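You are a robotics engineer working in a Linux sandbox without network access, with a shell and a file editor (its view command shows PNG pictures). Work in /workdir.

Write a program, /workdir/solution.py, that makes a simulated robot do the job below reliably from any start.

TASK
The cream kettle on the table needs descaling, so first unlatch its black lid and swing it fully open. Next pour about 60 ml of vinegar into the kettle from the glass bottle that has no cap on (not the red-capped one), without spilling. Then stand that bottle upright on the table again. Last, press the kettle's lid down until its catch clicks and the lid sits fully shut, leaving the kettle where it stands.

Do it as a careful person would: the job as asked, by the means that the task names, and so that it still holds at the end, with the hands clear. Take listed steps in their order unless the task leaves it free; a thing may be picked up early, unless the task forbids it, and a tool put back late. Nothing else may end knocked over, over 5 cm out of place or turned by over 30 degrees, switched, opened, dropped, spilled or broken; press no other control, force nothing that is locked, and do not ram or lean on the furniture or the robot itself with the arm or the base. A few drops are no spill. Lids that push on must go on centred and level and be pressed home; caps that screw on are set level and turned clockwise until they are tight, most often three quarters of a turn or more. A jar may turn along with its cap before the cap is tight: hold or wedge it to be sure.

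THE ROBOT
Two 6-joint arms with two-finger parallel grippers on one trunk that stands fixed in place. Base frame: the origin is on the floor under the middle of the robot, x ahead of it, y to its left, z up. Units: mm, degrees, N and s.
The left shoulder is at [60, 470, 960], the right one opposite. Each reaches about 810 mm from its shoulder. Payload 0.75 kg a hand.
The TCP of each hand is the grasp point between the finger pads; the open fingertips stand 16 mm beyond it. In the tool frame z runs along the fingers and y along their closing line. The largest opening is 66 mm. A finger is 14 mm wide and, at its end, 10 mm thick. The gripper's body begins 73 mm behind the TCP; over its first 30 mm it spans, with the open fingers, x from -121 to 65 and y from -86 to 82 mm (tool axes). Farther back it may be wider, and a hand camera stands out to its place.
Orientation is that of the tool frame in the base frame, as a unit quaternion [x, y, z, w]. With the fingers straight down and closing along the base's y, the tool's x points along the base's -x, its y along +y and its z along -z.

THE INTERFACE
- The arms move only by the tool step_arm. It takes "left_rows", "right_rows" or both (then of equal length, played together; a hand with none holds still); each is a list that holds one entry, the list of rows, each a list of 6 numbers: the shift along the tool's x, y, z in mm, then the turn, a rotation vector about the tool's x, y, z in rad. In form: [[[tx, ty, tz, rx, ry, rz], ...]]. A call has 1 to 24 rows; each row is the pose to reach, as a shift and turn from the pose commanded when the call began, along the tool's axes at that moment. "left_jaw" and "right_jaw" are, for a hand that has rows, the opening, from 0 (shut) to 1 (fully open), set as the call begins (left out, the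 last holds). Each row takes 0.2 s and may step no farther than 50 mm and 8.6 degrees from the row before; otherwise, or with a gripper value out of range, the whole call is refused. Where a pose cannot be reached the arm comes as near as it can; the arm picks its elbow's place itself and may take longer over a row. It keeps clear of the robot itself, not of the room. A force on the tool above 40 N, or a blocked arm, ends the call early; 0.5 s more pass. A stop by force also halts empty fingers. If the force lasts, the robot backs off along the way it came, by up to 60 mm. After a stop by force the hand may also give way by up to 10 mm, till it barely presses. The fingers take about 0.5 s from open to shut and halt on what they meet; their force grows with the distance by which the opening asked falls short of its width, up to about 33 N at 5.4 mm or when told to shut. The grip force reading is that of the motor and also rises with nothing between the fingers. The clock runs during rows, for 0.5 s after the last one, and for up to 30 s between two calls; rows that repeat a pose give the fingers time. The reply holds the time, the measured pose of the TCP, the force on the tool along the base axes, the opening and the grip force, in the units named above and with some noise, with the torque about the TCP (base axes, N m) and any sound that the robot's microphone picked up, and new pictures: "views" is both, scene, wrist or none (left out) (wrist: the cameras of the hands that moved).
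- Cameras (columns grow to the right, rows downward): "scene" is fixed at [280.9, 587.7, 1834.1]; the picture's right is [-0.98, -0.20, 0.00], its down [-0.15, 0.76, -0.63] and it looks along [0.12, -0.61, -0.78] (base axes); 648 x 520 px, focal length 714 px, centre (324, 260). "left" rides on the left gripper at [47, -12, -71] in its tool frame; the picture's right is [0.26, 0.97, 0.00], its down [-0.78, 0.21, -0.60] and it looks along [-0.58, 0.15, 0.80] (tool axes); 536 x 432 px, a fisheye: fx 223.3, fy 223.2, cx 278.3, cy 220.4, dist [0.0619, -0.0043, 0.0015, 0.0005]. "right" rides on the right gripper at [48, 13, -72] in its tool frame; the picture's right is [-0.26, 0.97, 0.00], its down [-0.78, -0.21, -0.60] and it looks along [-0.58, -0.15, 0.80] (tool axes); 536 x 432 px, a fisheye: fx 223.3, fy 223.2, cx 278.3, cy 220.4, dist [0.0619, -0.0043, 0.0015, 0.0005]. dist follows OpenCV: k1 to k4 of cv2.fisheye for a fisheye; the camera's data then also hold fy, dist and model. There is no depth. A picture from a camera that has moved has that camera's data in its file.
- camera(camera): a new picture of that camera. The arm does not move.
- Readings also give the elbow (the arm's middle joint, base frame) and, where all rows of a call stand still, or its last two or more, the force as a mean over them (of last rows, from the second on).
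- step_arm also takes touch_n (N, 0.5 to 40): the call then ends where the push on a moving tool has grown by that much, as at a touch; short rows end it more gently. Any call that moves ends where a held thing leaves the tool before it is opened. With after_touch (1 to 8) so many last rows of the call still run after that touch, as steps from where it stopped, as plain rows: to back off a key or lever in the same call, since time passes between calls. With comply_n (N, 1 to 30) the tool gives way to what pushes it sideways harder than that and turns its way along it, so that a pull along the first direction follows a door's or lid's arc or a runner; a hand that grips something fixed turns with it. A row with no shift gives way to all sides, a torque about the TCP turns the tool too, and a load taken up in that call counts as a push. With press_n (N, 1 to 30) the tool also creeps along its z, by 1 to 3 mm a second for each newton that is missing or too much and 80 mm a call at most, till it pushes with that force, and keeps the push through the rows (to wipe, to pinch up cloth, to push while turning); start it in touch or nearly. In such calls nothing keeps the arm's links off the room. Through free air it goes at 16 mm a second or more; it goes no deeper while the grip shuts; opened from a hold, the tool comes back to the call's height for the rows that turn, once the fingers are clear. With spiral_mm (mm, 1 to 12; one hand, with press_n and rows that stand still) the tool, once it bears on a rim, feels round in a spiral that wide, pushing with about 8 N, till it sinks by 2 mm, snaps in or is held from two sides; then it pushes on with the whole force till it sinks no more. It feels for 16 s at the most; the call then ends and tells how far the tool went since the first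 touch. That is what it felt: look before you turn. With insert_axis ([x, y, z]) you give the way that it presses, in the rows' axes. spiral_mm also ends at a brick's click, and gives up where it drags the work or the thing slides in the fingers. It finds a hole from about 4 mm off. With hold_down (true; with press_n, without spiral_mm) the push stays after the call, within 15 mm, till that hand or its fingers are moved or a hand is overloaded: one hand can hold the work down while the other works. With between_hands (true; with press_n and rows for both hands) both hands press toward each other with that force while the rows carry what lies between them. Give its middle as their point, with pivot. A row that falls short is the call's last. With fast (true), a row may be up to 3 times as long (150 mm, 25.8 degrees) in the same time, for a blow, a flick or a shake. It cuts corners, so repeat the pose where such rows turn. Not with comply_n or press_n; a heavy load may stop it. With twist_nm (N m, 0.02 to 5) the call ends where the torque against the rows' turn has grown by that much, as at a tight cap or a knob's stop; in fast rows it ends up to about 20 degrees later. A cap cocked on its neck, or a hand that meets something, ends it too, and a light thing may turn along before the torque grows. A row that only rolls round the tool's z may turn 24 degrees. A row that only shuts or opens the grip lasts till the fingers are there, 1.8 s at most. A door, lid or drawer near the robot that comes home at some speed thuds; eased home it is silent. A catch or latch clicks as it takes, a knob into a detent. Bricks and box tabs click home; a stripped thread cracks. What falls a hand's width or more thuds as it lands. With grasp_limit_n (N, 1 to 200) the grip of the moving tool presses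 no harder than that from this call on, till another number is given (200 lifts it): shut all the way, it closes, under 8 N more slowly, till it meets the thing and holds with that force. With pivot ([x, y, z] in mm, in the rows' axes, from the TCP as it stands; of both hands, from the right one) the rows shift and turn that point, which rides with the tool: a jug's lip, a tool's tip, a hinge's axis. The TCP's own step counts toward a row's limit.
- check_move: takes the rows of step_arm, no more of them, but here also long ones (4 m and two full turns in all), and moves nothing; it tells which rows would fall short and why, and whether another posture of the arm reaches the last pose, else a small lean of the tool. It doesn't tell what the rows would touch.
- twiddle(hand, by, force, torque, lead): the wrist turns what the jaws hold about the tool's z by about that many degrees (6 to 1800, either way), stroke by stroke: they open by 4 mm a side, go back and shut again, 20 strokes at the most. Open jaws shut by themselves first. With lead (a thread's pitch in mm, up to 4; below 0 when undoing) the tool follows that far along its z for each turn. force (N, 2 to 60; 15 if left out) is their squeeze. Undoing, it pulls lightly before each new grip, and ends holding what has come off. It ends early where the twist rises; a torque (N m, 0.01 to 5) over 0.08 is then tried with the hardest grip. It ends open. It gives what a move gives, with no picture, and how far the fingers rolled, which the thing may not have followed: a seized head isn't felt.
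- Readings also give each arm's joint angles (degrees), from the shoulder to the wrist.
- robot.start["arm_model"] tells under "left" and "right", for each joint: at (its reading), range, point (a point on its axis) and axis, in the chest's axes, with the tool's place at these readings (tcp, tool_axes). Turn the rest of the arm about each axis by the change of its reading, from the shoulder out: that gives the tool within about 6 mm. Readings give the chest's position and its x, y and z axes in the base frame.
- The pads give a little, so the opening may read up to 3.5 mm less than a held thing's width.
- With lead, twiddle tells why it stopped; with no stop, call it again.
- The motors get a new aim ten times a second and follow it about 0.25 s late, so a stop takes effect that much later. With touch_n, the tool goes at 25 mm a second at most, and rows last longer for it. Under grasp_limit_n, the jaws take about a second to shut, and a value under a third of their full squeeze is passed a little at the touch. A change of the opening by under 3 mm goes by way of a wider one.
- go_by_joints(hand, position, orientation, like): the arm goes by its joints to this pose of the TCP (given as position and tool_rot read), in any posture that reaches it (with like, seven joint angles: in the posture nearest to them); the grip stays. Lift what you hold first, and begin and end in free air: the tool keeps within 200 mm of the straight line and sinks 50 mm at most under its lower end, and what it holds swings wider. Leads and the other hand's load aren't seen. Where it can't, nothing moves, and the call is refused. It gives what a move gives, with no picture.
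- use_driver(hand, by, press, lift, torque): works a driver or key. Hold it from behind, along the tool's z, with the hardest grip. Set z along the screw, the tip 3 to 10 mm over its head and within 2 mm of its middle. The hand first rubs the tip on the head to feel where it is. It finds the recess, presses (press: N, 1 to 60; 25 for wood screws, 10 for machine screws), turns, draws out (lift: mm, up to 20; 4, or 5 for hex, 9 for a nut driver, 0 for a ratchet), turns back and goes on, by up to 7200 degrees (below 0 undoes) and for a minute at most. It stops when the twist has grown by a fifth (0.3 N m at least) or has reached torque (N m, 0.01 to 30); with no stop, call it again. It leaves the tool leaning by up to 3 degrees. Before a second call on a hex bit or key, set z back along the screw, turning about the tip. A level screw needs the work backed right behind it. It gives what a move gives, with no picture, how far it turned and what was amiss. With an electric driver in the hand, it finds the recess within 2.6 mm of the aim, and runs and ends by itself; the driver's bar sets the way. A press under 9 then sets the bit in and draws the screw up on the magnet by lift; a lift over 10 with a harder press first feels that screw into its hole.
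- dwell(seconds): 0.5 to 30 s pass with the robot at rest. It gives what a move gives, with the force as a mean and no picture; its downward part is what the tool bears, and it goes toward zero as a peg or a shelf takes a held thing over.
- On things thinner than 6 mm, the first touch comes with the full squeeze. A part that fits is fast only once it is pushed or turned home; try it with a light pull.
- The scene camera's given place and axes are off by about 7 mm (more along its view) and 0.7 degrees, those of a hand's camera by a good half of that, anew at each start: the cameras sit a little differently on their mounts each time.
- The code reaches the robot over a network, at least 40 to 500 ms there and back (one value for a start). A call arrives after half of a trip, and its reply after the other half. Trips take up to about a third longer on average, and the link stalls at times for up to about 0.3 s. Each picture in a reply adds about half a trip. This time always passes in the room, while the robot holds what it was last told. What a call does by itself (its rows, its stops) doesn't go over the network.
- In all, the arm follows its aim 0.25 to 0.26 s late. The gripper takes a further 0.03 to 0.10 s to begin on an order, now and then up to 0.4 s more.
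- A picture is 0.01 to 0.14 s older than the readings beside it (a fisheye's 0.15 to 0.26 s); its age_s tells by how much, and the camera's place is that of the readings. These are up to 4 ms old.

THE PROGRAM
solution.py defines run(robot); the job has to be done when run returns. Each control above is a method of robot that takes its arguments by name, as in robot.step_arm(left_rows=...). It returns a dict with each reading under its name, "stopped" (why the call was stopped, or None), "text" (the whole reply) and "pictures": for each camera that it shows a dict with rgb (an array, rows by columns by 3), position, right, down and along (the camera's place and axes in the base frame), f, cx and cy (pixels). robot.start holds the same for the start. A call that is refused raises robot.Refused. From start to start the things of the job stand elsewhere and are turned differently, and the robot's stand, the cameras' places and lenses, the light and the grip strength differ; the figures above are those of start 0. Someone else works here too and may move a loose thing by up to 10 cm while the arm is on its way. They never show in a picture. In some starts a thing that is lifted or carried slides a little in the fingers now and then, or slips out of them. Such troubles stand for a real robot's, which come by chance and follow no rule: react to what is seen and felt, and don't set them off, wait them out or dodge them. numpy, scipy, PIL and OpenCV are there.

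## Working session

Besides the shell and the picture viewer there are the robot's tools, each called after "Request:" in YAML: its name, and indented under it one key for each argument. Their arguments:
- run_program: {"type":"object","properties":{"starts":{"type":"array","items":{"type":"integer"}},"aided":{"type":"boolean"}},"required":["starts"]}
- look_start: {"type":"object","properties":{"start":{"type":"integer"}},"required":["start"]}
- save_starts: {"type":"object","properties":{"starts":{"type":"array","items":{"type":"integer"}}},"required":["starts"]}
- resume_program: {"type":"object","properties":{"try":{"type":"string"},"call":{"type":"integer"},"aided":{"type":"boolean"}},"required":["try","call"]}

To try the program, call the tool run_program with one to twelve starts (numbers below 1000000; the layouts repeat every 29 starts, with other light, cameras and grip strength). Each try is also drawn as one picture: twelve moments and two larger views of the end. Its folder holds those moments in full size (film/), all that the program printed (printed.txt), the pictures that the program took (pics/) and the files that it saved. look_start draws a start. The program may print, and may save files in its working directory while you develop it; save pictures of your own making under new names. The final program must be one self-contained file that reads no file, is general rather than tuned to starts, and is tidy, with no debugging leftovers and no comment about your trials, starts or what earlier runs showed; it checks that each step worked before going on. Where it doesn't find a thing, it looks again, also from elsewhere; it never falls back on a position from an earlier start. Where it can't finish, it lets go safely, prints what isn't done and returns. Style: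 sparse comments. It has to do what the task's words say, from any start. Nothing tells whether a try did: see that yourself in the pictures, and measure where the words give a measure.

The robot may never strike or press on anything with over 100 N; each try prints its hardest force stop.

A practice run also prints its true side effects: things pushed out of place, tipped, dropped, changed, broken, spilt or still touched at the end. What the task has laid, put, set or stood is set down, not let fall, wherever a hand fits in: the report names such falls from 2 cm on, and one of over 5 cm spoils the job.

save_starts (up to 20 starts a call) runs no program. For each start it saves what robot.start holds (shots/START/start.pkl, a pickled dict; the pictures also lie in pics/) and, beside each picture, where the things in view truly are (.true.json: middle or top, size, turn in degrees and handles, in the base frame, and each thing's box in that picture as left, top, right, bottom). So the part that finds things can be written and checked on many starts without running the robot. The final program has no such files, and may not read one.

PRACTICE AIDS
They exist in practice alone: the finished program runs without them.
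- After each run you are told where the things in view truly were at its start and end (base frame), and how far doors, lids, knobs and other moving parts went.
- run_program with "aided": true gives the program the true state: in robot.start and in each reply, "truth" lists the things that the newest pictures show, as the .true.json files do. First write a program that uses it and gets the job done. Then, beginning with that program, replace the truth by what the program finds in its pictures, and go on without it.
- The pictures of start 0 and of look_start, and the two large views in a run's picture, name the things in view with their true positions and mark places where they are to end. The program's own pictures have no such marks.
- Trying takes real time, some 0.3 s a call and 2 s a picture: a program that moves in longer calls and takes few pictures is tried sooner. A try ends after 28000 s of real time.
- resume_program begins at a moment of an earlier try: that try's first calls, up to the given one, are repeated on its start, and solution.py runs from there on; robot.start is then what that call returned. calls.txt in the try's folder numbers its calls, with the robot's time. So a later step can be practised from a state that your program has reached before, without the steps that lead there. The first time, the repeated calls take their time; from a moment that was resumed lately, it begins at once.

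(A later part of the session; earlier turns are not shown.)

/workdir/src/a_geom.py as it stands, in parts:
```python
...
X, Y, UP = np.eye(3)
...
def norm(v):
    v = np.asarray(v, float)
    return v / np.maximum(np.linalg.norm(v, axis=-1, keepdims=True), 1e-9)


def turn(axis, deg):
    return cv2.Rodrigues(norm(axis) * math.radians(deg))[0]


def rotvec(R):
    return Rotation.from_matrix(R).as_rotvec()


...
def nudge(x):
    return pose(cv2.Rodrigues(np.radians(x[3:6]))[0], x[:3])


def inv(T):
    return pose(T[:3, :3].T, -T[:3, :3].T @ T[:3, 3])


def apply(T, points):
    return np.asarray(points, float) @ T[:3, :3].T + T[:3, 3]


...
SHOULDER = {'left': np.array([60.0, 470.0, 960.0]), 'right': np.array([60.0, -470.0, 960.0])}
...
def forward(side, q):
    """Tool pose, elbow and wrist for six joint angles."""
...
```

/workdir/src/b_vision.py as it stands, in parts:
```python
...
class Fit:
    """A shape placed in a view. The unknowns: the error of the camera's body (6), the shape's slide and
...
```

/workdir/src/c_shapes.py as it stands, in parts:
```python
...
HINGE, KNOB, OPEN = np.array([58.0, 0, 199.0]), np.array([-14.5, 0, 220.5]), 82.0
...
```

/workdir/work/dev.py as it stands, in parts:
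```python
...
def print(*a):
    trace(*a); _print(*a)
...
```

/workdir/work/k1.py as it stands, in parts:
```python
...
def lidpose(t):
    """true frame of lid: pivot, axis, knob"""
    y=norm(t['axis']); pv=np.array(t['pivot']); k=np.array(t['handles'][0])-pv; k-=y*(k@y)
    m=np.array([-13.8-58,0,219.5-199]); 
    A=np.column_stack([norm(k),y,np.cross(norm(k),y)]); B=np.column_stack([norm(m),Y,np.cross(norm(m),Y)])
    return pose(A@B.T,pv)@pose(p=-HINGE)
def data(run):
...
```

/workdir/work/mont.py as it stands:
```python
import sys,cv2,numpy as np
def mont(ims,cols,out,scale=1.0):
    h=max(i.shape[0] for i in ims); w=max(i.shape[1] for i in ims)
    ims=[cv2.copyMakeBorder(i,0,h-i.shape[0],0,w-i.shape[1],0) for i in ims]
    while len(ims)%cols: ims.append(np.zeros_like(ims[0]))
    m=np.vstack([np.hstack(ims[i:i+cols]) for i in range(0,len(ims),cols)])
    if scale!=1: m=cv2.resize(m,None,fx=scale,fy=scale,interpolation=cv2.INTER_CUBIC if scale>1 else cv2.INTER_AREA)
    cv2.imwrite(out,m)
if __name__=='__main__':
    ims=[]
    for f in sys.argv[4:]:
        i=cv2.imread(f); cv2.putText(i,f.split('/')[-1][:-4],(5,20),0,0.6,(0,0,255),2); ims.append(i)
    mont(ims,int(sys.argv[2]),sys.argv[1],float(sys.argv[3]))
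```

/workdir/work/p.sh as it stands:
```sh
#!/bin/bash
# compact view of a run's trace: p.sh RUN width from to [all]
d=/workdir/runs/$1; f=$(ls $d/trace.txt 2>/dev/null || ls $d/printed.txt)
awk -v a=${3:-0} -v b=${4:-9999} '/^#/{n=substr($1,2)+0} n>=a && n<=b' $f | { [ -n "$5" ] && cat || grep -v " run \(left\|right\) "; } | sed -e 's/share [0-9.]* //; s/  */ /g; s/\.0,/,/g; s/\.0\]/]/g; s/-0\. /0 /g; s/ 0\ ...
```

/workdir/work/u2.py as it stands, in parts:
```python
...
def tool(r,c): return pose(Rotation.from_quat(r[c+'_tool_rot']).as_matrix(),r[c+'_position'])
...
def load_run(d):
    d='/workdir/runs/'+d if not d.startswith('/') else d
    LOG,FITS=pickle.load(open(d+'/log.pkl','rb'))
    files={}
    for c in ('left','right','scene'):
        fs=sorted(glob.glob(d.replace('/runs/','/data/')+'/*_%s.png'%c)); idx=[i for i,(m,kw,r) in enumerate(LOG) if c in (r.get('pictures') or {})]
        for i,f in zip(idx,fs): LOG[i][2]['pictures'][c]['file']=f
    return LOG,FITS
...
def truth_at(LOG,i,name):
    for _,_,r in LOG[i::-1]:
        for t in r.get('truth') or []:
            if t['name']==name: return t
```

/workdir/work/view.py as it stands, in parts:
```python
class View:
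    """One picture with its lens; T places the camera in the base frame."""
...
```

```bash
cd /workdir/work; ./p.sh 017_start4 200 0 24 all | grep -v locate; cat > k4.py <<'E'
from k1 import *
LOG,FITS=load_run(sys.argv[1]); side=sys.argv[2]
for i in range(int(sys.argv[3]),int(sys.argv[4])):
    r=LOG[i][2]
    if side+'_position' not in r: continue
    t=truth_at(LOG,i,'kettle lid'); L=lidpose(t); at=tool(r,side); k=truth_at(LOG,i,'kettle')
    G=inv(L)@at
    print(i,'lid',t['now'],'tcp-knob base',(at[:3,3]-apply(L,KNOB)).round(),'in lid',(G[:3,3]-KNOB).round(),'z in lid',G[:3,2].round(2),'y',G[:3,1].round(2),'op',r[side+'_opening'],r[side+'_finger_force'],k['centre'],k['yaw'],k['tilt'])
E
python k4.py 017_start4 left 10 24;  python k4.py 015_start4 left 12 40
```

```text
#2 0s STEP open_lid
#2 0s lid plan 5.611431519980598 left (210, 70, 180)
#4 31s run left 25 at [ 380.2 25.2 1125.4] err [-0.3 0.6 2.5] q [ -51. 28. 41. -8. 89. -155.] trim [ 0.1 0.1 0.1 -0.4 -0.1 0.1] F [-15.9 20. -14.4] open 48.0
#5 31s FIT sight Kettle merit 0.47 support 31 x [ 0.2 -0.8 6.9 2.4 1. -0.9 -5.1 7.9 -0.5 0 ] setting 0.0 lid -0.0 [404, 49, 918] 72.0 0 [366, -197, 911] 0
#6 34s run left 2 at [ 373.8 23.2 1097.2] err [-1.8 -0.2 0.6] q [ -51. 32. 38. -11. 94. -154.] trim [ 0.2 0.1 0.2 -0.5 -0.2 0.2] F [-18.6 21.5 -15.7] open 48.0
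#7 34s FIT track Kettle merit 0.45 support 28 x [ 0.7 2. 0.6 -0.1 0.2 0.1 0 0 0 0 ] setting 0.0 lid -0.0 [404, 49, 918] 72.0 0 [366, -197, 911] 0
#8 37s run left 3 at [ 378.7 16.7 1071. ] err [ 0.6 -0.5 -4. ] q [ -51. 32. 43. -11. 90. -153.] trim [ 0.2 0 -0.1 -0.4 0 0.2] F [ 8. -8.3 9. ] open 48.0
#9 38s run left 1 at [ 378.5 17.2 1070.9] err [ 0.4 0 -4.1] q [ -51. 32. 42. -10. 90. -153.] trim [ 0.2 -0.1 -0.2 -0.4 0 0.2] F [ 6.7 -10.6 4.4] open 48.0
#10 39s run left 1 at [ 378.5 17.9 1074.1] err [ 0.4 0.7 -0.9] q [ -51. 32. 42. -11. 90. -153.] trim [ 0.2 -0.2 -0.1 -0.4 -0.1 0.1] F [ 7.6 -11. 0.9] open 48.0
#11 39s FIT track Kettle merit 0.42 support 25 x [ 0.8 2.6 0.8 0.1 -0.2 0 0 0 0 0 ] setting 0.0 lid -0.0 [404, 49, 918] 72.0 0 [366, -197, 911] 0
#12 42s run left 3 at [ 382.1 12.7 1056.7] err [1. 1.1 2.1] q [ -51. 32. 46. -11. 86. -152.] trim [ 0.1 0 -0.3 -0.4 0 0 ] F [-2.2 1.8 -4. ] open 48.0
#13 42s run left 1 at [ 381.6 12.2 1057.1] err [0.5 0.6 2.5] q [ -51. 32. 46. -11. 86. -152.] trim [ 0.1 0.1 -0.3 -0.5 0.1 -0.1] F [ 4.8 -2.7 6. ] open 48.0
#14 43s run left 1 at [ 380.7 12.3 1055.8] err [-0.4 0.7 1.2] q [ -51. 32. 45. -11. 87. -152.] trim [ 0.1 0.1 -0.1 -0.5 -0.2 0 ] F [-16.5 21.7 -12.9] open 48.0
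#15 43s FIT track Kettle merit 0.37 support 21 x [ 1.2 2.1 0.5 0.4 -0.4 0.3 0 0 0 0 ] setting 0.0 lid -0.0 [404, 49, 918] 72.0 0 [366, -197, 911] 0
#16 46s run left 1 at [ 382.4 12.4 1056.6] err [-0.4 -0.8 2. ] q [ -51. 33. 45. -11. 87. -152.] trim [ 0.1 -0.1 0.5 -0.5 -0.6 0 ] F [ 9.6 -13. 8.8] open 48.0
#17 47s run left 1 at [ 382.5 12.6 1054.4] err [-0.3 -0.6 -0.2] q [ -51. 32. 46. -11. 86. -152.] trim [ 0.1 -0.2 0.6 -0.5 -0.7 0.1] F [ 15.3 -20.7 6.9] open 48.0
#19 55s run left 11 at [ 390.2 27.8 1082.1] err [-0.6 -1.3 4.7] q [ -42. 21. 66. -34. 69. -139.] trim [ 0.3 0.1 0.5 -0.7 -0.2 0.2] F [ 17.5 -19.6 7.9] open 23.5
#19 55s swung 21.0 23.5 16.5 [[402, 49, 918], 69, 1]
#20 58s run left 11 at [ 396.5 48.3 1097.2] err [-1.3 -1.9 5.3] q [ -34. 17. 81. -63. 65. -119.] trim [ 0.4 0.3 0.4 -0.2 0 0 ] F [ 15.2 -14.8 5.6] open 23.2
#20 58s swung 42.0 23.2 24.2 [[399, 52, 920], 66, 3]
#21 61s run left 11 at [ 405.1 74.5 1101.8] err [-0.8 -0.3 4.4] q [-28. 18. 92. -88. 71. -98.] trim [ 0.4 0.6 0.4 -0.2 0.1 -0.1] F [ 1.9 -6.2 8.6] open 23.1
#21 61s swung 64.0 23.1 25.8 [[395, 58, 922], 56, 7]
#22 64s run left 11 at [ 414.7 100.1 1093.4] err [0.6 0.6 0.3] q [ -25. 24. 99. -109. 86. -85.] trim [ 0.4 0.6 0.5 -0.2 0.1 -0.1] F [ 2.5 -4.7 7. ] open 22.5
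#22 64s swung 85.0 22.5 19.0 [[393, 66, 925], 43, 12]
#23 66s HEARD ['heard: click']
#24 67s run left 3 at [ 423.6 136.8 1074.9] err [ 1.1 1.6 -4.9] q [ -20. 25. 101. -106. 90. -84.] trim [ 0.2 0.4 0.3 -0.3 0.1 0.1] F [ 7.6 -5. 0.4] open 47.6
11 lid -0.0 tcp-knob base [-9.  4. 14.] in lid [ 1.  9. 14.] z in lid [-0.28 -0.13 -0.95] y [-0.47  0.88  0.02] op 48.0 0.1 [404.0, 49.0, 918.0] 72.0 0
12 lid -0.0 tcp-knob base [-9.  4. 15.] in lid [ 0. 10. 15.] z in lid [-0.28 -0.13 -0.95] y [-0.47  0.88  0.02] op 48.0 0.1 [404.0, 49.0, 918.0] 72.0 0
13 lid -0.0 tcp-knob base [-10.   4.  14.] in lid [ 0. 11. 14.] z in lid [-0.27 -0.12 -0.95] y [-0.47  0.88  0.02] op 48.0 0.0 [404.0, 49.0, 918.0] 72.0 0
15 lid -0.0 tcp-knob base [-8.  4. 14.] in lid [ 1.  9. 14.] z in lid [-0.29 -0.12 -0.95] y [-0.47  0.88  0.03] op 48.0 0.0 [404.0, 49.0, 918.0] 72.0 0
16 lid -0.0 tcp-knob base [-8.  4. 12.] in lid [ 1.  9. 12.] z in lid [-0.29 -0.12 -0.95] y [-0.48  0.88  0.03] op 48.0 0.0 [404.0, 49.0, 918.0] 72.0 0
17 lid 0.5 tcp-knob base [-5.  6. 13.] in lid [ 3.  6. 13.] z in lid [-0.28 -0.13 -0.95] y [-0.48  0.88  0.02] op 23.2 9.8 [404.0, 49.0, 918.0] 72.0 0
18 lid 16.5 tcp-knob base [ 0.  8. 20.] in lid [ 1.  2. 22.] z in lid [-0.36 -0.17 -0.92] y [-0.51  0.86  0.05] op 23.5 10.0 [402.0, 49.0, 918.0] 69.0 1
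19 lid 24.2 tcp-knob base [ 9. 13. 24.] in lid [ 3. -4. 29.] z in lid [-0.53 -0.2  -0.82] y [-0.53  0.83  0.14] op 23.2 9.9 [399.0, 52.0, 920.0] 66.0 3
20 lid 25.8 tcp-knob base [18. 21. 25.] in lid [ 9. -4. 35.] z in lid [-0.67 -0.39 -0.63] y [-0.6   0.79  0.15] op 23.1 9.9 [395.0, 58.0, 922.0] 56.0 7
21 lid 19.0 tcp-knob base [26. 28. 19.] in lid [22.  2. 37.] z in lid [-0.77 -0.58 -0.26] y [-0.63  0.75  0.22] op 22.5 10.3 [393.0, 66.0, 925.0] 43.0 12
22 lid -0.0 tcp-knob base [66. 84. 45.] in lid [104.  18.  48.] z in lid [-0.78 -0.6   0.2 ] y [-0.45  0.75  0.48] op 47.6 0.0 [382.0, 46.0, 918.0] 42.0 0
23 lid -0.0 tcp-knob base [ 73. 119.  33.] in lid [133.  40.  36.] z in lid [-0.77 -0.6   0.2 ] y [-0.45  0.74  0.5 ] op 47.6 0.1 [382.0, 46.0, 918.0] 42.0 0
12 lid -0.0 tcp-knob base [-9.  3. 12.] in lid [-1.  9. 12.] z in lid [-0.28 -0.12 -0.95] y [-0.47  0.88  0.03] op 48.0 0.1 [404.0, 49.0, 918.0] 72.0 0
14 lid -0.0 tcp-knob base [-8.  3.  8.] in lid [0. 9. 8.] z in lid [-0.29 -0.12 -0.95] y [-0.48  0.88  0.03] op 48.0 0.0 [404.0, 49.0, 918.0] 72.0 0
15 lid -0.0 tcp-knob base [-8.  5. 12.] in lid [ 2.  9. 12.] z in lid [-0.29 -0.11 -0.95] y [-0.48  0.88  0.04] op 48.0 0.1 [404.0, 49.0, 918.0] 72.0 0
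16 lid 0.7 tcp-knob base [-5.  6. 13.] in lid [ 3.  6. 13.] z in lid [-0.28 -0.12 -0.95] y [-0.49  0.87  0.03] op 22.6 33.7 [404.0, 49.0, 918.0] 72.0 0
18 lid 6.9 tcp-knob base [-3.  6. 15.] in lid [ 2.  5. 15.] z in lid [-0.28 -0.13 -0.95] y [-0.5   0.87  0.03] op 22.6 32.5 [404.0, 48.0, 918.0] 72.0 0
19 lid 11.9 tcp-knob base [-3.  7. 17.] in lid [ 2.  5. 18.] z in lid [-0.3  -0.15 -0.94] y [-0.5   0.86  0.03] op 22.6 33.1 [403.0, 48.0, 918.0] 71.0 0
21 lid 18.2 tcp-knob base [-0.  7. 19.] in lid [ 0.  3. 20.] z in lid [-0.31 -0.16 -0.94] y [-0.52  0.86  0.02] op 22.6 32.5 [402.0, 47.0, 918.0] 70.0 0
22 lid 20.9 tcp-knob base [ 2.  9. 21.] in lid [ 0.  1. 23.] z in lid [-0.36 -0.16 -0.92] y [-0.54  0.84  0.06] op 22.6 33.1 [401.0, 47.0, 918.0] 68.0 1
24 lid 25.6 tcp-knob base [ 4. 10. 23.] in lid [-1. -0. 25.] z in lid [-0.37 -0.18 -0.91] y [-0.55  0.83  0.06] op 22.6 32.9 [399.0, 47.0, 919.0] 67.0 1
25 lid 30.5 tcp-knob base [ 7. 12. 24.] in lid [-2. -2. 27.] z in lid [-0.4  -0.19 -0.9 ] y [-0.56  0.83  0.07] op 22.6 33.0 [399.0, 47.0, 919.0] 67.0 1
27 lid 35.0 tcp-knob base [ 8. 12. 25.] in lid [-4. -3. 29.] z in lid [-0.38 -0.2  -0.91] y [-0.56  0.83  0.06] op 22.6 33.0 [397.0, 48.0, 920.0] 66.0 2
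28 lid 40.5 tcp-knob base [11. 14. 26.] in lid [-6. -5. 31.] z in lid [-0.38 -0.2  -0.9 ] y [-0.57  0.82  0.06] op 22.6 32.8 [397.0, 48.0, 920.0] 66.0 2
30 lid 45.8 tcp-knob base [13. 16. 27.] in lid [-7. -6. 32.] z in lid [-0.39 -0.21 -0.9 ] y [-0.57  0.82  0.05] op 22.7 33.2 [397.0, 49.0, 921.0] 66.0 3
31 lid 50.0 tcp-knob base [16. 18. 26.] in lid [-7. -8. 33.] z in lid [-0.42 -0.22 -0.88] y [-0.57  0.82  0.07] op 22.7 33.3 [397.0, 49.0, 921.0] 66.0 3
33 lid 54.4 tcp-knob base [18. 19. 26.] in lid [-9. -9. 35.] z in lid [-0.42 -0.23 -0.88] y [-0.57  0.82  0.06] op 22.7 33.3 [396.0, 50.0, 921.0] 66.0 4
34 lid 58.6 tcp-knob base [19. 22. 26.] in lid [ -9. -10.  37.] z in lid [-0.46 -0.25 -0.85] y [-0.56  0.83  0.06] op 22.7 32.7 [396.0, 50.0, 921.0] 65.0 4
36 lid 64.8 tcp-knob base [22. 23. 25.] in lid [-12. -12.  37.] z in lid [-0.45 -0.24 -0.86] y [-0.56  0.82  0.06] op 22.7 33.4 [396.0, 51.0, 921.0] 66.0 4
37 lid 71.5 tcp-knob base [23. 25. 24.] in lid [-14. -12.  37.] z in lid [-0.44 -0.25 -0.86] y [-0.55  0.83  0.04] op 22.7 33.5 [396.0, 51.0, 921.0] 66.0 4
38 lid -0.0 tcp-knob base [ 38. 102.  58.] in lid [108.   5.  60.] z in lid [-0.96 -0.22  0.16] y [-0.1   0.84  0.54] op 47.3 0.0 [400.0, 46.0, 918.0] 67.0 0
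39 lid -0.0 tcp-knob base [ 38. 133.  38.] in lid [137.  17.  41.] z in lid [-0.97 -0.2   0.13] y [-0.09  0.82  0.56] op 47.3 0.0 [400.0, 46.0, 918.0] 67.0 0
```

```bash
cd /workdir/work; cat > k5.py <<'E'
from k1 import *
def axes(side,q):
    R=turn(UP,q[0]); out=[(SHOULDER[side],UP),(SHOULDER[side],R@Y)]
    T,el,wr=forward(side,q); out.append((el,R@Y)); R=R@turn(Y,q[1]+q[2]-90); out.append((wr,R@X)); R=R@turn(X,q[3]); out.append((wr,R@Y)); out.append((wr,T[:3,2]))
    return T,out
def grav(side,q):
    T,ax=axes(side,q); _,el,wr=forward(side,q)
    ms=[(1,.8,(SHOULDER[side]+el)/2),(2,.8,(el+wr)/2),(5,.9,apply(T,[0,0,-120]))]
    return np.array([sum(m*9.8*np.cross(p-o,-UP)@a/1000 for j,m,p in ms if j>=k) for k,(o,a) in enumerate(ax)])
for run in sys.argv[1:]:
  D=data(run)
  for side in ('left','right'):
    d=[x for x in D if x[0]==side]
    if len(d)<12: continue
    G=[grav(side,x[3]) for x in d]
    def res(p,mode):
        out=[]
        for (s,i,tag,q,at,T,op,now,m),g in zip(d,G):
            M=forward(side,q+p[:6]+p[6:12]*g*(mode>=1))[0]@nudge(np.r_[p[12:18]]*(mode>=2))
            out.append(np.r_[(T-M)[:3,3]/1.5,np.degrees(rotvec(M[:3,:3].T@T[:3,:3]))/.8])
        return np.r_[np.ravel(out),p[:6]/4,p[6:12]/2,p[12:15]/4,p[15:]/2]
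    r0=res(np.zeros(18),0)[:-18].reshape(-1,6)
    print(run,side,len(d),'raw rms mm %.1f deg %.1f'%(1.5*np.sqrt((r0[:,:3]**2).sum(1).mean()),.8*np.sqrt((r0[:,3:]**2).sum(1).mean())))
    for mode in (0,1,2):
        s=least_squares(res,np.zeros(18),args=(mode,),loss='soft_l1'); r=s.fun[:-18].reshape(-1,6)
        print('   ',mode,'median mm %.1f deg %.1f'%(1.5*np.median(np.linalg.norm(r[:,:3],axis=1)),.8*np.median(np.linalg.norm(r[:,3:],axis=1))),s.x[:6*mode+6].round(1))
E
python k5.py 015_start4 015_start1 015_start5 015_start10 012_start2 012_start3; python k1.py 015_start4 | awk 'NR<14 || /sight/' | cut -c1-150
```

```text
015_start4 left 51 raw rms mm 25.7 deg 7.1
    0 median mm 5.3 deg 4.7 [-2.3  1.2 -1.3  7.3 -0.2 -1.8]
    1 median mm 4.9 deg 4.9 [-2.3  3.5 -4.3  7.3  0.1 -2.1 -0.  -0.3  0.7  0.3  0.7  0. ]
    2 median mm 4.5 deg 2.6 [-1.8 -0.  -6.9  5.9 -0.3 -2.2 -0.   0.1  1.1  6.   4.6  0.  -3.6  0.7 10.7 -3.1  2.5 -0.5]
015_start1 left 39 raw rms mm 10.5 deg 3.7
    0 median mm 2.4 deg 1.0 [ 0.6 -0.   0.3 -2.5 -0.2  2.9]
    1 median mm 1.5 deg 1.0 [ 0.7 -0.1  2.1 -2.3 -0.5  2.9 -0.  -0.  -0.5  0.4 -2.   0. ]
    2 median mm 1.4 deg 1.0 [ 0.8 -0.1  0.9 -2.4 -0.3  2.5 -0.   0.  -0.3 -0.1 -0.7  0.  -2.7  0.2 -0.5 -0.1 -0.1  0.5]
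015_start5 left 26 raw rms mm 8.1 deg 3.7
    0 median mm 2.8 deg 1.8 [-0.9  1.6 -1.2  1.6  1.5 -1.1]
    1 median mm 3.5 deg 1.3 [-0.9  0.2  0.1  1.8  1.5 -1.6  0.   0.3 -0.3 -1.1 -2.   0. ]
    2 median mm 1.0 deg 0.8 [-0.8  0.5 -0.3  1.6  0.9 -0.8 -0.   0.  -0.   0.3 -0.4  0.   1.5  3.   0.4  1.8  0.6 -0.2]
015_start10 right 24 raw rms mm 4.1 deg 3.2
    0 median mm 1.4 deg 1.3 [-0.4 -0.2  0.6  0.3 -0.1 -3.4]
    1 median mm 1.3 deg 1.4 [-0.4 -0.7 -1.5  0.2 -0.1 -3.3  0.   0.1  0.5  0.3  0.7  0. ]
    2 median mm 1.0 deg 1.0 [-0.4 -0.6 -1.6  0.1  0.2 -2.6 -0.   0.1  0.4  0.4  0.8  0.   0.  -0.7 -0.1 -0.8  0.3 -0.6]
012_start2 left 27 raw rms mm 7.2 deg 3.9
    0 median mm 2.7 deg 1.6 [-0.4  0.1  0.1  2.1  0.2  3.4]
    1 median mm 1.7 deg 2.0 [-0.5  0.9 -3.6  2.6  0.3  3.4 -0.  -0.1  1.  -1.3  0.2  0. ]
    2 median mm 1.2 deg 0.8 [-0.2  0.2 -2.8  1.8  0.   2.8  0.  -0.1  0.9  1.4  0.5  0.   0.1 -2.5  4.7 -0.9  0.9  0.6]
012_start3 left 28 raw rms mm 6.3 deg 2.9
    0 median mm 2.5 deg 1.1 [ 0.8 -0.7  1.4 -1.7 -1.  -0.2]
    1 median mm 1.8 deg 1.2 [ 0.8 -0.3  3.2 -2.3 -0.8 -0.  -0.  -0.1 -0.5  1.1  0.5  0. ]
    2 median mm 1.6 deg 1.1 [ 0.6 -0.6  0.5 -2.1 -1.1 -0.4  0.   0.   0.   0.2 -0.4 -0.  -0.8  5.2 -0.8 -0.1  0.  -0.1]
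015_start4
l 4 sight op 48 lid -0 m 0.47 q [ -51   28   41   -8   89 -155] dp [10  6 -5] dR base [-1.5 -1.6  1.9] tool [ 1.9  1.8 -1.3]
l 6 track op 48 lid -0 m 0.44 q [ -51   32   38  -11   94 -154] dp [ 9  4 -5] dR base [-1.9 -1.5  1.8] tool [ 1.6  2.2 -1.3]
l 10 track op 48 lid -0 m 0.43 q [ -51   32   43  -11   90 -153] dp [ 8  2 -5] dR base [-1.8 -1.7  1.8] tool [ 1.8  2.1 -1.2]
l 13 track op 48 lid -0 m 0.37 q [ -51   32   46  -11   86 -152] dp [ 6  0 -5] dR base [-1.2 -2.2  1.8] tool [ 2.4  1.6 -1. ]
l 17 track op 23 lid 1 m 0.40 q [ -50   32   46  -12   86 -152] dp [ 6  1 -6] dR base [-1.2 -2.5  1.1] tool [ 2.4  1.7 -0.2]
l 20 track op 23 lid 12 m 0.42 q [ -46   25   58  -24   75 -146] dp [  3  -3 -13] dR base [ 3.5 -3.7  0.1] tool [ 3.9 -2.8  1.7]
l 23 track op 23 lid 21 m 0.36 q [ -40   20   68  -40   69 -137] dp [ -2  -4 -19] dR base [ 4.9 -4.2 -1.1] tool [ 3.6 -4.4  3.3]
l 26 track op 23 lid 30 m 0.27 q [ -36   17   76  -56   66 -125] dp [ -6  -7 -23] dR base [ 6.1 -4.9 -2.6] tool [ 2.6 -6.3  4.6]
l 29 track op 23 lid 40 m 0.20 q [ -31   16   82  -69   68 -115] dp [-12 -10 -25] dR base [ 6.2 -6.2 -3.3] tool [ 2.  -7.1  5.8]
l 32 track op 23 lid 50 m 0.16 q [ -28   17   88  -84   71 -106] dp [-18 -15 -25] dR base [ 9.4 -6.8 -3.9] tool [  2.4 -10.7   5.6]
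l 35 track op 23 lid 59 m 0.16 q [-25  18  93 -96  77 -97] dp [-23 -21 -24] dR base [11.5 -8.7 -3.7] tool [  2.8 -13.1   6.5]
l 41 after op 47 lid -0 m 0.17 q [-14  23 102 -98  93 -91] dp [-14 -13 -24] dR base [ 5.5 -0.6 -7.5] tool [-2.9 -8.7 -1.6]
l 47 sight op 47 lid -0 m 0.46 q [ -51   28   41  -10   90 -150] dp [12  6 -6] dR base [-1.4 -1.1  2.2] tool [ 1.7  1.5 -1.7]
l 93 sight op 47 lid -0 m 0.45 q [ -51   28   40  -12   91 -143] dp [13  6 -6] dR base [-1.2 -0.5  1.9] tool [ 1.2  1.1 -1.6]
l 159 sight op 48 lid 82 m 0.51 q [-88   4  74  51  81  30] dp [ -1 -12  13] dR base [-1.2 -6.1  0.9] tool [-6.   2.   0.1]
l 161 sight op 48 lid 82 m 0.53 q [-87   1  77  51  80  30] dp [ -3 -11  15] dR base [-1.3 -6.4  1.1] tool [-6.3  2.1  0. ]
l 184 sight op 48 lid 82 m 0.54 q [-87   1  76  51  80  30] dp [ -3 -12  13] dR base [-0.9 -6.5  0.9] tool [-6.2  2.2  0.5]
l 205 sight op 48 lid 82 m 0.53 q [-87   1  77  51  80  30] dp [ -3 -12  13] dR base [-0.9 -6.5  1. ] tool [-6.2  2.3  0.4]
l 243 sight op 48 lid 82 m 0.38 q [ -14   34   69  -85  103 -125] dp [-13 -16 -28] dR base [ 7.4 -0.7 -2.9] tool [ 3.2 -6.8 -2.8]
```

```bash
cd /workdir; for s in 1 5 6 7 8 11; do echo "== $s"; grep -E "AIM tilt (7|8)|POURING|GAUGED|slid [0-9]" runs/017_start$s/printed.txt | awk '/slid/{ if ($4>=3.5 || $5>=2) printf "slid(%s,%s) ",$4,$5; next} /AIM/{printf "aim %s/%s ",$5,$9} /POURING/{printf "pour %s read %s true %s%s%s%s ",$4,$6,$10,$11,$12,$13} /GAUGED/{print "-> " $6}'; done; cd work; ./p.sh 017_start8 220 118 136 all | cut -c1-220
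```

```text
== 1
-> 0.0
aim 76.1/77.5, pour 83.59 read 83.7 true 85.5,[274.0,171.0,1172.0]) -> 18.2
aim 76.8/78.5, pour 85.53 read 85.54 true 86.5,[274.0,171.0,1173.0]) -> 42.0
aim 76.6/78.5, pour 86.81 read 87.09 true 88.5,[273.0,171.0,1172.0]) -> 70.2
== 5
-> 0.0
slid(4.4,1.8) aim 77.1/75.5, pour 83.59 read 83.16 true 81.5,[412.0,5.0,1160.0]) -> 0.6
aim 77.1/75.2, pour 86.35 read 86.39 true 84.55,[411.0,8.0,1154.0]) -> 17.9
slid(3.3,4.3) aim 76.9/74.5, pour 88.3 read 88.29 true 86.2,[414.0,9.0,1156.0]) -> 41.7
slid(4.8,0.5) aim 77.3/75.5, pour 89.59 read 88.76 true 86.5,[415.0,3.0,1159.0]) slid(6.5,1.7) -> 43.4
slid(5.7,3.6) aim 75.8/74.5, pour 90.77 read 90.37 true 88.5,[411.0,5.0,1156.0]) slid(4.3,1.9) slid(4.0,0.2) -> 65.6
== 6
slid(3.5,0.2) slid(6.4,1.6) -> 0.0
aim 76.1/77.5, pour 83.59 read 83.38 true 85.5,[285.0,114.0,1161.0]) -> 22.5
aim 76.7/78.5, pour 85.33 read 85.52 true 87.5,[284.0,113.0,1160.0]) -> 55.3
== 7
-> 0.0
slid(4.0,0.2) aim 77.4/75.5, pour 83.59 read 83.22 true 81.5,[458.0,-75.0,1159.0]) slid(4.9,1.4) -> -1.4
slid(4.8,0.2) slid(4.2,1.0) aim 76.4/75.5, pour 86.43 read 86.55 true 84.5,[456.0,-80.0,1157.0]) slid(3.8,2.4) -> 10.2
slid(8.9,3.0) aim 75.8/74.5, pour 88.75 read 88.88 true 86.5,[455.0,-76.0,1157.0]) -> 45.4
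aim 76.2/74.5, pour 89.79 read 89.69 true 87.5,[455.0,-77.0,1157.0]) slid(5.9,3.4) -> 57.8
slid(5.4,1.2) slid(6.3,1.8) slid(3.6,1.0) slid(8.0,2.5) == 8
slid(4.5,1.2) slid(5.6,0.1) slid(3.7,1.0) slid(4.5,4.4) -> 0.0
slid(2.6,2.6) aim 75.0/77.0, pour 83.59 read 83.55 true 85.85,[312.0,95.0,1136.0]) -> 39.9
slid(2.5,2.8) aim 77.7/79.15, pour 84.87 read 84.89 true 87.15,[314.0,96.0,1134.0]) -> 48.0
slid(10.2,0.4) slid(3.9,0.8) aim 77.9/80.85, pour 85.73 read 85.84 true 90.0,[311.0,94.0,1134.0]) == 11
-> 0.0
slid(6.2,1.5) slid(6.6,1.1) aim 76.6/76.3, pour 83.59 read 83.86 true 83.25,[430.0,57.0,1150.0]) -> 0.7
aim 77.0/76.3, pour 86.34 read 86.1 true 85.5,[431.0,56.0,1156.0]) -> 23.1
slid(4.0,1.1) aim 77.0/76.3, pour 88.05 read 88.5 true 87.5,[435.0,56.0,1156.0]) -> 62.7
#119 386s run right 26 at [ 284.5 116.6 1167.7] err [ 0 0.3 -4.9] q [ 82. 23. 70. -81. 44. 85.] trim [-0.3 -0.4 -0.4 0.4 -0.6 -0.1] F [ -1.5 -20.7 -8.4] open 55.4
#120 388s run right 3 at [ 271.2 114.2 1188.3] err [ 0.4 0.6 -1.9] q [ 84. 23. 70. -91. 50. 100.] trim [-0.3 -0.3 -0.6 0.3 -0.3 -0.2] F [ -0.3 -13.4 -4.9] open 55.4
#121 390s run right 6 at [ 293.3 105.9 1166.9] err [-0.6 2.3 -6.7] q [ 79. 20. 70. -68. 42. 106.] trim [-0.4 -0.7 -0.7 0.5 -0.4 -0.1] F [ 2.6 22.2 -0.9] open 55.4
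#122 392s run right 5 at [ 310.4 97.6 1152.5] err [ 0.4 0.5 -3.8] q [ 73. 17. 72. -42. 32. 104.] trim [-0.3 -0.8 -0.7 0.4 -0.5 0.1] F [ 4.7 20.5 0 ] open 55.4
#123 392s FIT load Bottle merit 0.31 support 21 x [-9.1 0 -4.3 0 0.4 0 0 0 0 0 ] setting -1.0 lid 81.8 [427, 34, 918] -83.0 0 [301, 103, 1137] 58
#123 392s slid 10.2 0.4
#123 392s FIT load Bottle merit 0.38 support 25 x [-3.9 0 1. 0 0.8 0 0 0 0 0 ] setting -1.0 lid 81.8 [427, 34, 918] -83.0 0 [301, 103, 1137] 58
#123 392s slid 3.9 0.8
#123 392s FIT load Bottle merit 0.37 support 25 x [-0.2 0 0 0 0 0 0 0 0 0 ] setting -1.0 lid 81.8 [427, 34, 918] -83.0 0 [301, 103, 1137] 58
#123 392s slid 0.2 0.0
#124 392s FIT aim Kettle merit 0.45 support 54 x [-1.3 -0.7 0.7 -0.1 0 -0.2 0 0 0 0 ] setting 82.0 lid 81.8 [427, 34, 918] -83.0 0 [301, 103, 1137] 58
#124 392s FIT aim Bottle merit 0.60 support 45 x [ 4.6 -2.4 -9.8 -2. -1.6 0 0 0 0 0 ] setting -1.0 lid 81.8 [427, 34, 918] -83.0 0 [301, 103, 1137] 58
#124 392s AIM tilt 56.5 true (58, 166, 58.25, [301, 103, 1137])
#124 392s aim moves [-5.8 4.8 -7. ] 2.5
#125 398s run right 6 at [ 326.2 88.1 1146.5] err [0. 0.4 0.2] q [ 66. 16. 75. -13. 26. 91.] trim [-0.4 -0.8 -0.6 0.9 -0.4 -0.2] F [ 7.9 23.6 2.6] open 55.4
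#126 399s run right 3 at [ 326.5 88. 1143.9] err [0 0.2 0.8] q [65. 15. 75. -5. 25. 88.] trim [-0.5 -0.8 -0.6 1.3 -0.5 -0.4] F [ 9.8 22.9 3.5] open 55.4
#127 399s FIT load Bottle merit 0.35 support 23 x [-0.4 0 0 0 -0.1 0 0 0 0 0 ] setting -1.0 lid 81.8 [427, 34, 918] -83.0 0 [312, 95, 1132] 81
#127 399s slid 0.4 0.1
#128 399s FIT aim Kettle merit 0.46 support 55 x [-1.9 -1.1 1.1 -0.1 0 -0.3 0 0 0 0 ] setting 82.0 lid 81.8 [427, 34, 918] -83.0 0 [312, 95, 1132] 81
#128 399s FIT aim Bottle merit 0.58 support 47 x [-2. 4.1 1.4 -0.3 -1.2 0 0 0 0 0 ] setting -1.0 lid 81.8 [427, 34, 918] -83.0 0 [312, 95, 1132] 81
#128 399s AIM tilt 77.9 true (81, 110, 80.85, [312, 95, 1132])
#128 399s aim moves [1.8 1.9 5.1] 1.2
#129 403s run right 1 at [ 326.4 87.4 1144.6] err [-0.1 -0.4 1.5] q [65. 15. 75. -5. 25. 88.] trim [-0.5 -0.7 -0.7 1.9 -0.4 -0.8] F [ 8.3 21.1 3. ] open 55.4
#130 408s run right 18 at [ 327.3 87.2 1143.1] err [ 0.7 -1.1 5.7] q [63. 15. 76. 13. 24. 79.] trim [-0.4 -0.6 -0.5 1.2 -0.4 -0.1] F [ 4.6 11.6 2.9] open 55.4
#130 408s POURING 85.73 read 85.84 true (90, 82, 90, [311, 94, 1134])
#132 415s run right 6 at [ 327.8 85.3 1144.7] err [ 1.4 -2.4 -0.3] q [65. 15. 75. -9. 26. 89.] trim [-0.3 -0.5 -0.7 1.3 -0.5 -0.2] F [ -4.5 -15.2 -10.5] open 55.4
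#133 419s run right 15 at [ 266.9 111.9 1200.2] err [-0.6 -0.1 -0.9] q [ 85. 23. 68. -86. 51. 96.] trim [-0.3 -0.4 -0.6 0.5 -0.4 -0.1] F [ 1. -17.2 -6.4] open 52.7
#133 419s STEP gauge
#135 433s run right 27 at [ 402.1 -147.2 1108. ] err [-0.5 -2.1 5.7] q [ 24. -1. 119. -72. -55. 56.] trim [-0.1 -0.1 -0.5 0.5 -0.1 0.1] F [-0.7 4.1 3.1] open 48.4
Trouble: the bottle is not in the fingers
#135 433s STEP recover
#136 437s run left 16 at [ 301. 468.8 1157.5] err [ 0.2 -0.9 -0.9] q [ 0 -19. 91. 0 109. -0.] trim [ 0.1 0.2 0.2 -0.2 -0.1 0.1] F [10.3 0.3 9.2] open 65.9
#136 437s STEP locate
```

```bash
cd /workdir/work; cat > k6.py <<'E'
from u2 import *
for run in sys.argv[1:]:
    LOG,FITS=load_run(run); print(run); out=[]; last=None
    side='right'
    for i,(m,kw,r) in enumerate(LOG):
        if side+'_position' in r: rr=r
        Fs=[F for F in FITS if F['call']==i and F['tag']=='load']
        if not Fs: continue
        t=truth_at(LOG,i,'vinegar bottle'); at=tool(rr,side); c=apply(inv(at),t['centre'])
        F=Fs[-1]; v=View.__new__(View); v.body=F['body']; v.mount=F['mount']; f=Fit(v,None,F['start'],F['setting0'],F['spread'],F['x']); h=f.held
        e=apply(h,[0,0,91.5])
        print('  %d t%.0f tilt %d true c in tool %s | est %s ang %.1f m %.2f op %.1f F %.0f'%(i,rr['clock'],t['tilt'],c.round(),e.round(),math.degrees(math.atan2(h[2,2],-h[0,2])),F['merit'],rr[side+'_opening'],rr[side+'_finger_force']))
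E
python k6.py 017_start8 017_start7 017_start5 | sed 's/  */ /g'
```

```text
017_start8
 47 t136 tilt 1 true c in tool [6. 4. 1.] | est [ 4. 1. -6.] ang -11.3 m 0.44 op 56.8 F 32
 49 t150 tilt 6 true c in tool [ 6. -5. 2.] | est [13. 1. -5.] ang -12.6 m 0.42 op 55.8 F 29
 52 t167 tilt 11 true c in tool [8. 5. 3.] | est [18. 1. -3.] ang -8.4 m 0.40 op 55.7 F 29
 55 t183 tilt 8 true c in tool [13. -5. 3.] | est [19. 1. -6.] ang -6.6 m 0.40 op 55.8 F 29
 65 t222 tilt 7 true c in tool [ 6. -4. 3.] | est [17. 1. -6.] ang -5.5 m 0.38 op 55.8 F 29
 70 t230 tilt 55 true c in tool [ 6. -7. 4.] | est [18. 1. -6.] ang -5.6 m 0.45 op 55.7 F 28
 74 t237 tilt 77 true c in tool [ 5. -8. 4.] | est [18. 1. -6.] ang -5.9 m 0.36 op 55.8 F 29
 83 t270 tilt 6 true c in tool [13. -4. 3.] | est [18. 1. -6.] ang -5.7 m 0.39 op 55.8 F 29
 96 t311 tilt 58 true c in tool [ 5. -7. 3.] | est [18. 1. -7.] ang -2.7 m 0.46 op 55.8 F 29
 100 t318 tilt 79 true c in tool [ 4. -8. 3.] | est [19. 1. -7.] ang -3.5 m 0.39 op 55.8 F 28
 109 t351 tilt 6 true c in tool [14. -4. 2.] | est [17. 1. -7.] ang -2.8 m 0.39 op 55.8 F 29
 122 t392 tilt 58 true c in tool [17. -7. 4.] | est [31. 1. -3.] ang -3.8 m 0.37 op 55.4 F 28
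 126 t400 tilt 81 true c in tool [17. -9. 5.] | est [31. 1. -3.] ang -3.7 m 0.35 op 55.4 F 28
017_start7
 39 t141 tilt 1 true c in tool [-6. 18. -5.] | est [-2. -0. -7.] ang -10.2 m 0.37 op 57.1 F 25
 41 t151 tilt 4 true c in tool [-1. 14. 1.] | est [-2. -0. -7.] ang -10.3 m 0.36 op 57.1 F 25
 48 t179 tilt 2 true c in tool [-12. 12. -10.] | est [-4. -0. -7.] ang -9.8 m 0.32 op 57.1 F 25
 53 t189 tilt 57 true c in tool [-17. 1. -12.] | est [-8. -0. -5.] ang -9.8 m 0.32 op 56.8 F 23
 57 t197 tilt 75 true c in tool [-16. -3. -13.] | est [-6. -0. -5.] ang -10.5 m 0.27 op 56.8 F 24
 65 t227 tilt 6 true c in tool [-0. 14. 3.] | est [-0. -0. -5.] ang -9.1 m 0.32 op 56.0 F 25
 67 t236 tilt 5 true c in tool [-0. 14. 4.] | est [-0. -0. -5.] ang -9.1 m 0.33 op 56.0 F 25
 76 t258 tilt 52 true c in tool [-12. 2. -9.] | est [-3. -0. -0.] ang -9.1 m 0.38 op 55.9 F 25
 80 t265 tilt 75 true c in tool [-12. -3. -9.] | est [-8. -0. 0.] ang -7.8 m 0.26 op 55.9 F 25
 88 t297 tilt 5 true c in tool [ 4. 14. 4.] | est [-13. -0. -1.] ang -4.9 m 0.33 op 55.9 F 25
 90 t304 tilt 4 true c in tool [ 4. 14. 4.] | est [-13. -0. -1.] ang -4.9 m 0.32 op 55.9 F 24
 99 t330 tilt 52 true c in tool [-9. 3. -7.] | est [-2. -0. 1.] ang -8.9 m 0.40 op 55.9 F 25
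 103 t338 tilt 74 true c in tool [-9. -3. -9.] | est [-2. -0. 0.] ang -8.6 m 0.28 op 55.9 F 25
 112 t372 tilt 6 true c in tool [ 8. 13. 5.] | est [-1. -0. -0.] ang -7.6 m 0.33 op 55.9 F 25
 121 t394 tilt 52 true c in tool [-10. 2. -7.] | est [-1. -0. 1.] ang -9.0 m 0.40 op 55.9 F 25
 125 t402 tilt 74 true c in tool [-8. -3. -9.] | est [-1. -0. 0.] ang -9.2 m 0.28 op 55.9 F 25
 134 t431 tilt 5 true c in tool [ 7. 13. 5.] | est [-11. -0. 1.] ang -4.6 m 0.31 op 55.9 F 25
 136 t438 tilt 3 true c in tool [ 8. 14. 5.] | est [-10. -0. 1.] ang -4.9 m 0.33 op 55.9 F 25
 141 t454 tilt 3 true c in tool [ 8. 14. 5.] | est [-16. -0. 2.] ang -3.6 m 0.35 op 55.9 F 25
 143 t459 tilt 5 true c in tool [ 3. 19. -1.] | est [-12. -0. 0.] ang -5.0 m 0.29 op 55.9 F 26
 153 t476 tilt 7 true c in tool [ 7. 21. 1.] | est [-11. -0. 3.] ang -2.4 m 0.35 op 56.0 F 25
 155 t499 tilt 1 true c in tool [ 7. 19. 3.] | est [ 4. -0. 2.] ang -9.3 m 0.30 op 56.0 F 25
017_start5
 40 t139 tilt 2 true c in tool [ 6. 16. 1.] | est [-1. 1. -4.] ang -10.9 m 0.40 op 57.5 F 21
 42 t150 tilt 4 true c in tool [10. 9. 6.] | est [-2. 1. -6.] ang -9.5 m 0.39 op 57.5 F 21
 50 t180 tilt 5 true c in tool [-2. 10. -2.] | est [-0. 1. -4.] ang -11.3 m 0.37 op 57.5 F 21
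 55 t189 tilt 59 true c in tool [-10. 2. -5.] | est [ 4. 1. -5.] ang -12.0 m 0.41 op 57.5 F 21
 59 t198 tilt 75 true c in tool [-10. -1. -7.] | est [ 3. 1. -4.] ang -12.2 m 0.46 op 57.5 F 21
 68 t234 tilt 6 true c in tool [ 7. 12. 5.] | est [ 4. 1. -5.] ang -11.9 m 0.37 op 57.5 F 21
 80 t274 tilt 53 true c in tool [-10. 3. -5.] | est [ 4. 1. -5.] ang -11.7 m 0.41 op 57.5 F 21
 84 t282 tilt 75 true c in tool [-10. -1. -7.] | est [ 3. 1. -4.] ang -11.9 m 0.45 op 57.5 F 21
 93 t312 tilt 6 true c in tool [ 6. 13. 6.] | est [ 3. 1. -3.] ang -12.6 m 0.42 op 57.5 F 21
 105 t345 tilt 52 true c in tool [-8. 3. -3.] | est [ 6. 1. -5.] ang -16.1 m 0.40 op 57.3 F 21
 109 t353 tilt 74 true c in tool [-8. -2. -7.] | est [ 4. 1. -3.] ang -17.3 m 0.44 op 57.3 F 20
 118 t390 tilt 6 true c in tool [ 9. 12. 7.] | est [ 7. 1. -5.] ang -15.8 m 0.41 op 57.0 F 20
 130 t423 tilt 53 true c in tool [-6. 2. -3.] | est [ 6. 1. -3.] ang -16.0 m 0.41 op 56.1 F 18
 134 t431 tilt 75 true c in tool [-6. -3. -5.] | est [ 2. 1. -1.] ang -15.6 m 0.44 op 56.1 F 18
 144 t468 tilt 6 true c in tool [11. 12. 14.] | est [10. 1. 3.] ang -14.8 m 0.40 op 55.8 F 18
 146 t479 tilt 4 true c in tool [12. 12. 14.] | est [10. 1. 2.] ang -14.7 m 0.41 op 55.8 F 18
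 158 t512 tilt 52 true c in tool [-4. 2. 4.] | est [8. 1. 3.] ang -14.2 m 0.42 op 55.8 F 18
 162 t519 tilt 74 true c in tool [-3. -3. 6.] | est [6. 1. 9.] ang -18.2 m 0.45 op 55.8 F 18
 172 t559 tilt 4 true c in tool [15. 11. 20.] | est [12. 1. 9.] ang -19.7 m 0.47 op 55.8 F 18
 174 t568 tilt 4 true c in tool [20. 10. 21.] | est [16. 1. 10.] ang -19.9 m 0.47 op 55.8 F 17
 176 t576 tilt 5 true c in tool [20. 10. 22.] | est [15. 1. 10.] ang -19.5 m 0.48 op 55.8 F 18
 182 t592 tilt 5 true c in tool [20. 10. 21.] | est [15. 1. 10.] ang -19.8 m 0.47 op 55.8 F 17
 184 t599 tilt 1 true c in tool [18. 11. 17.] | est [15. 1. 11.] ang -19.9 m 0.48 op 55.8 F 18
```

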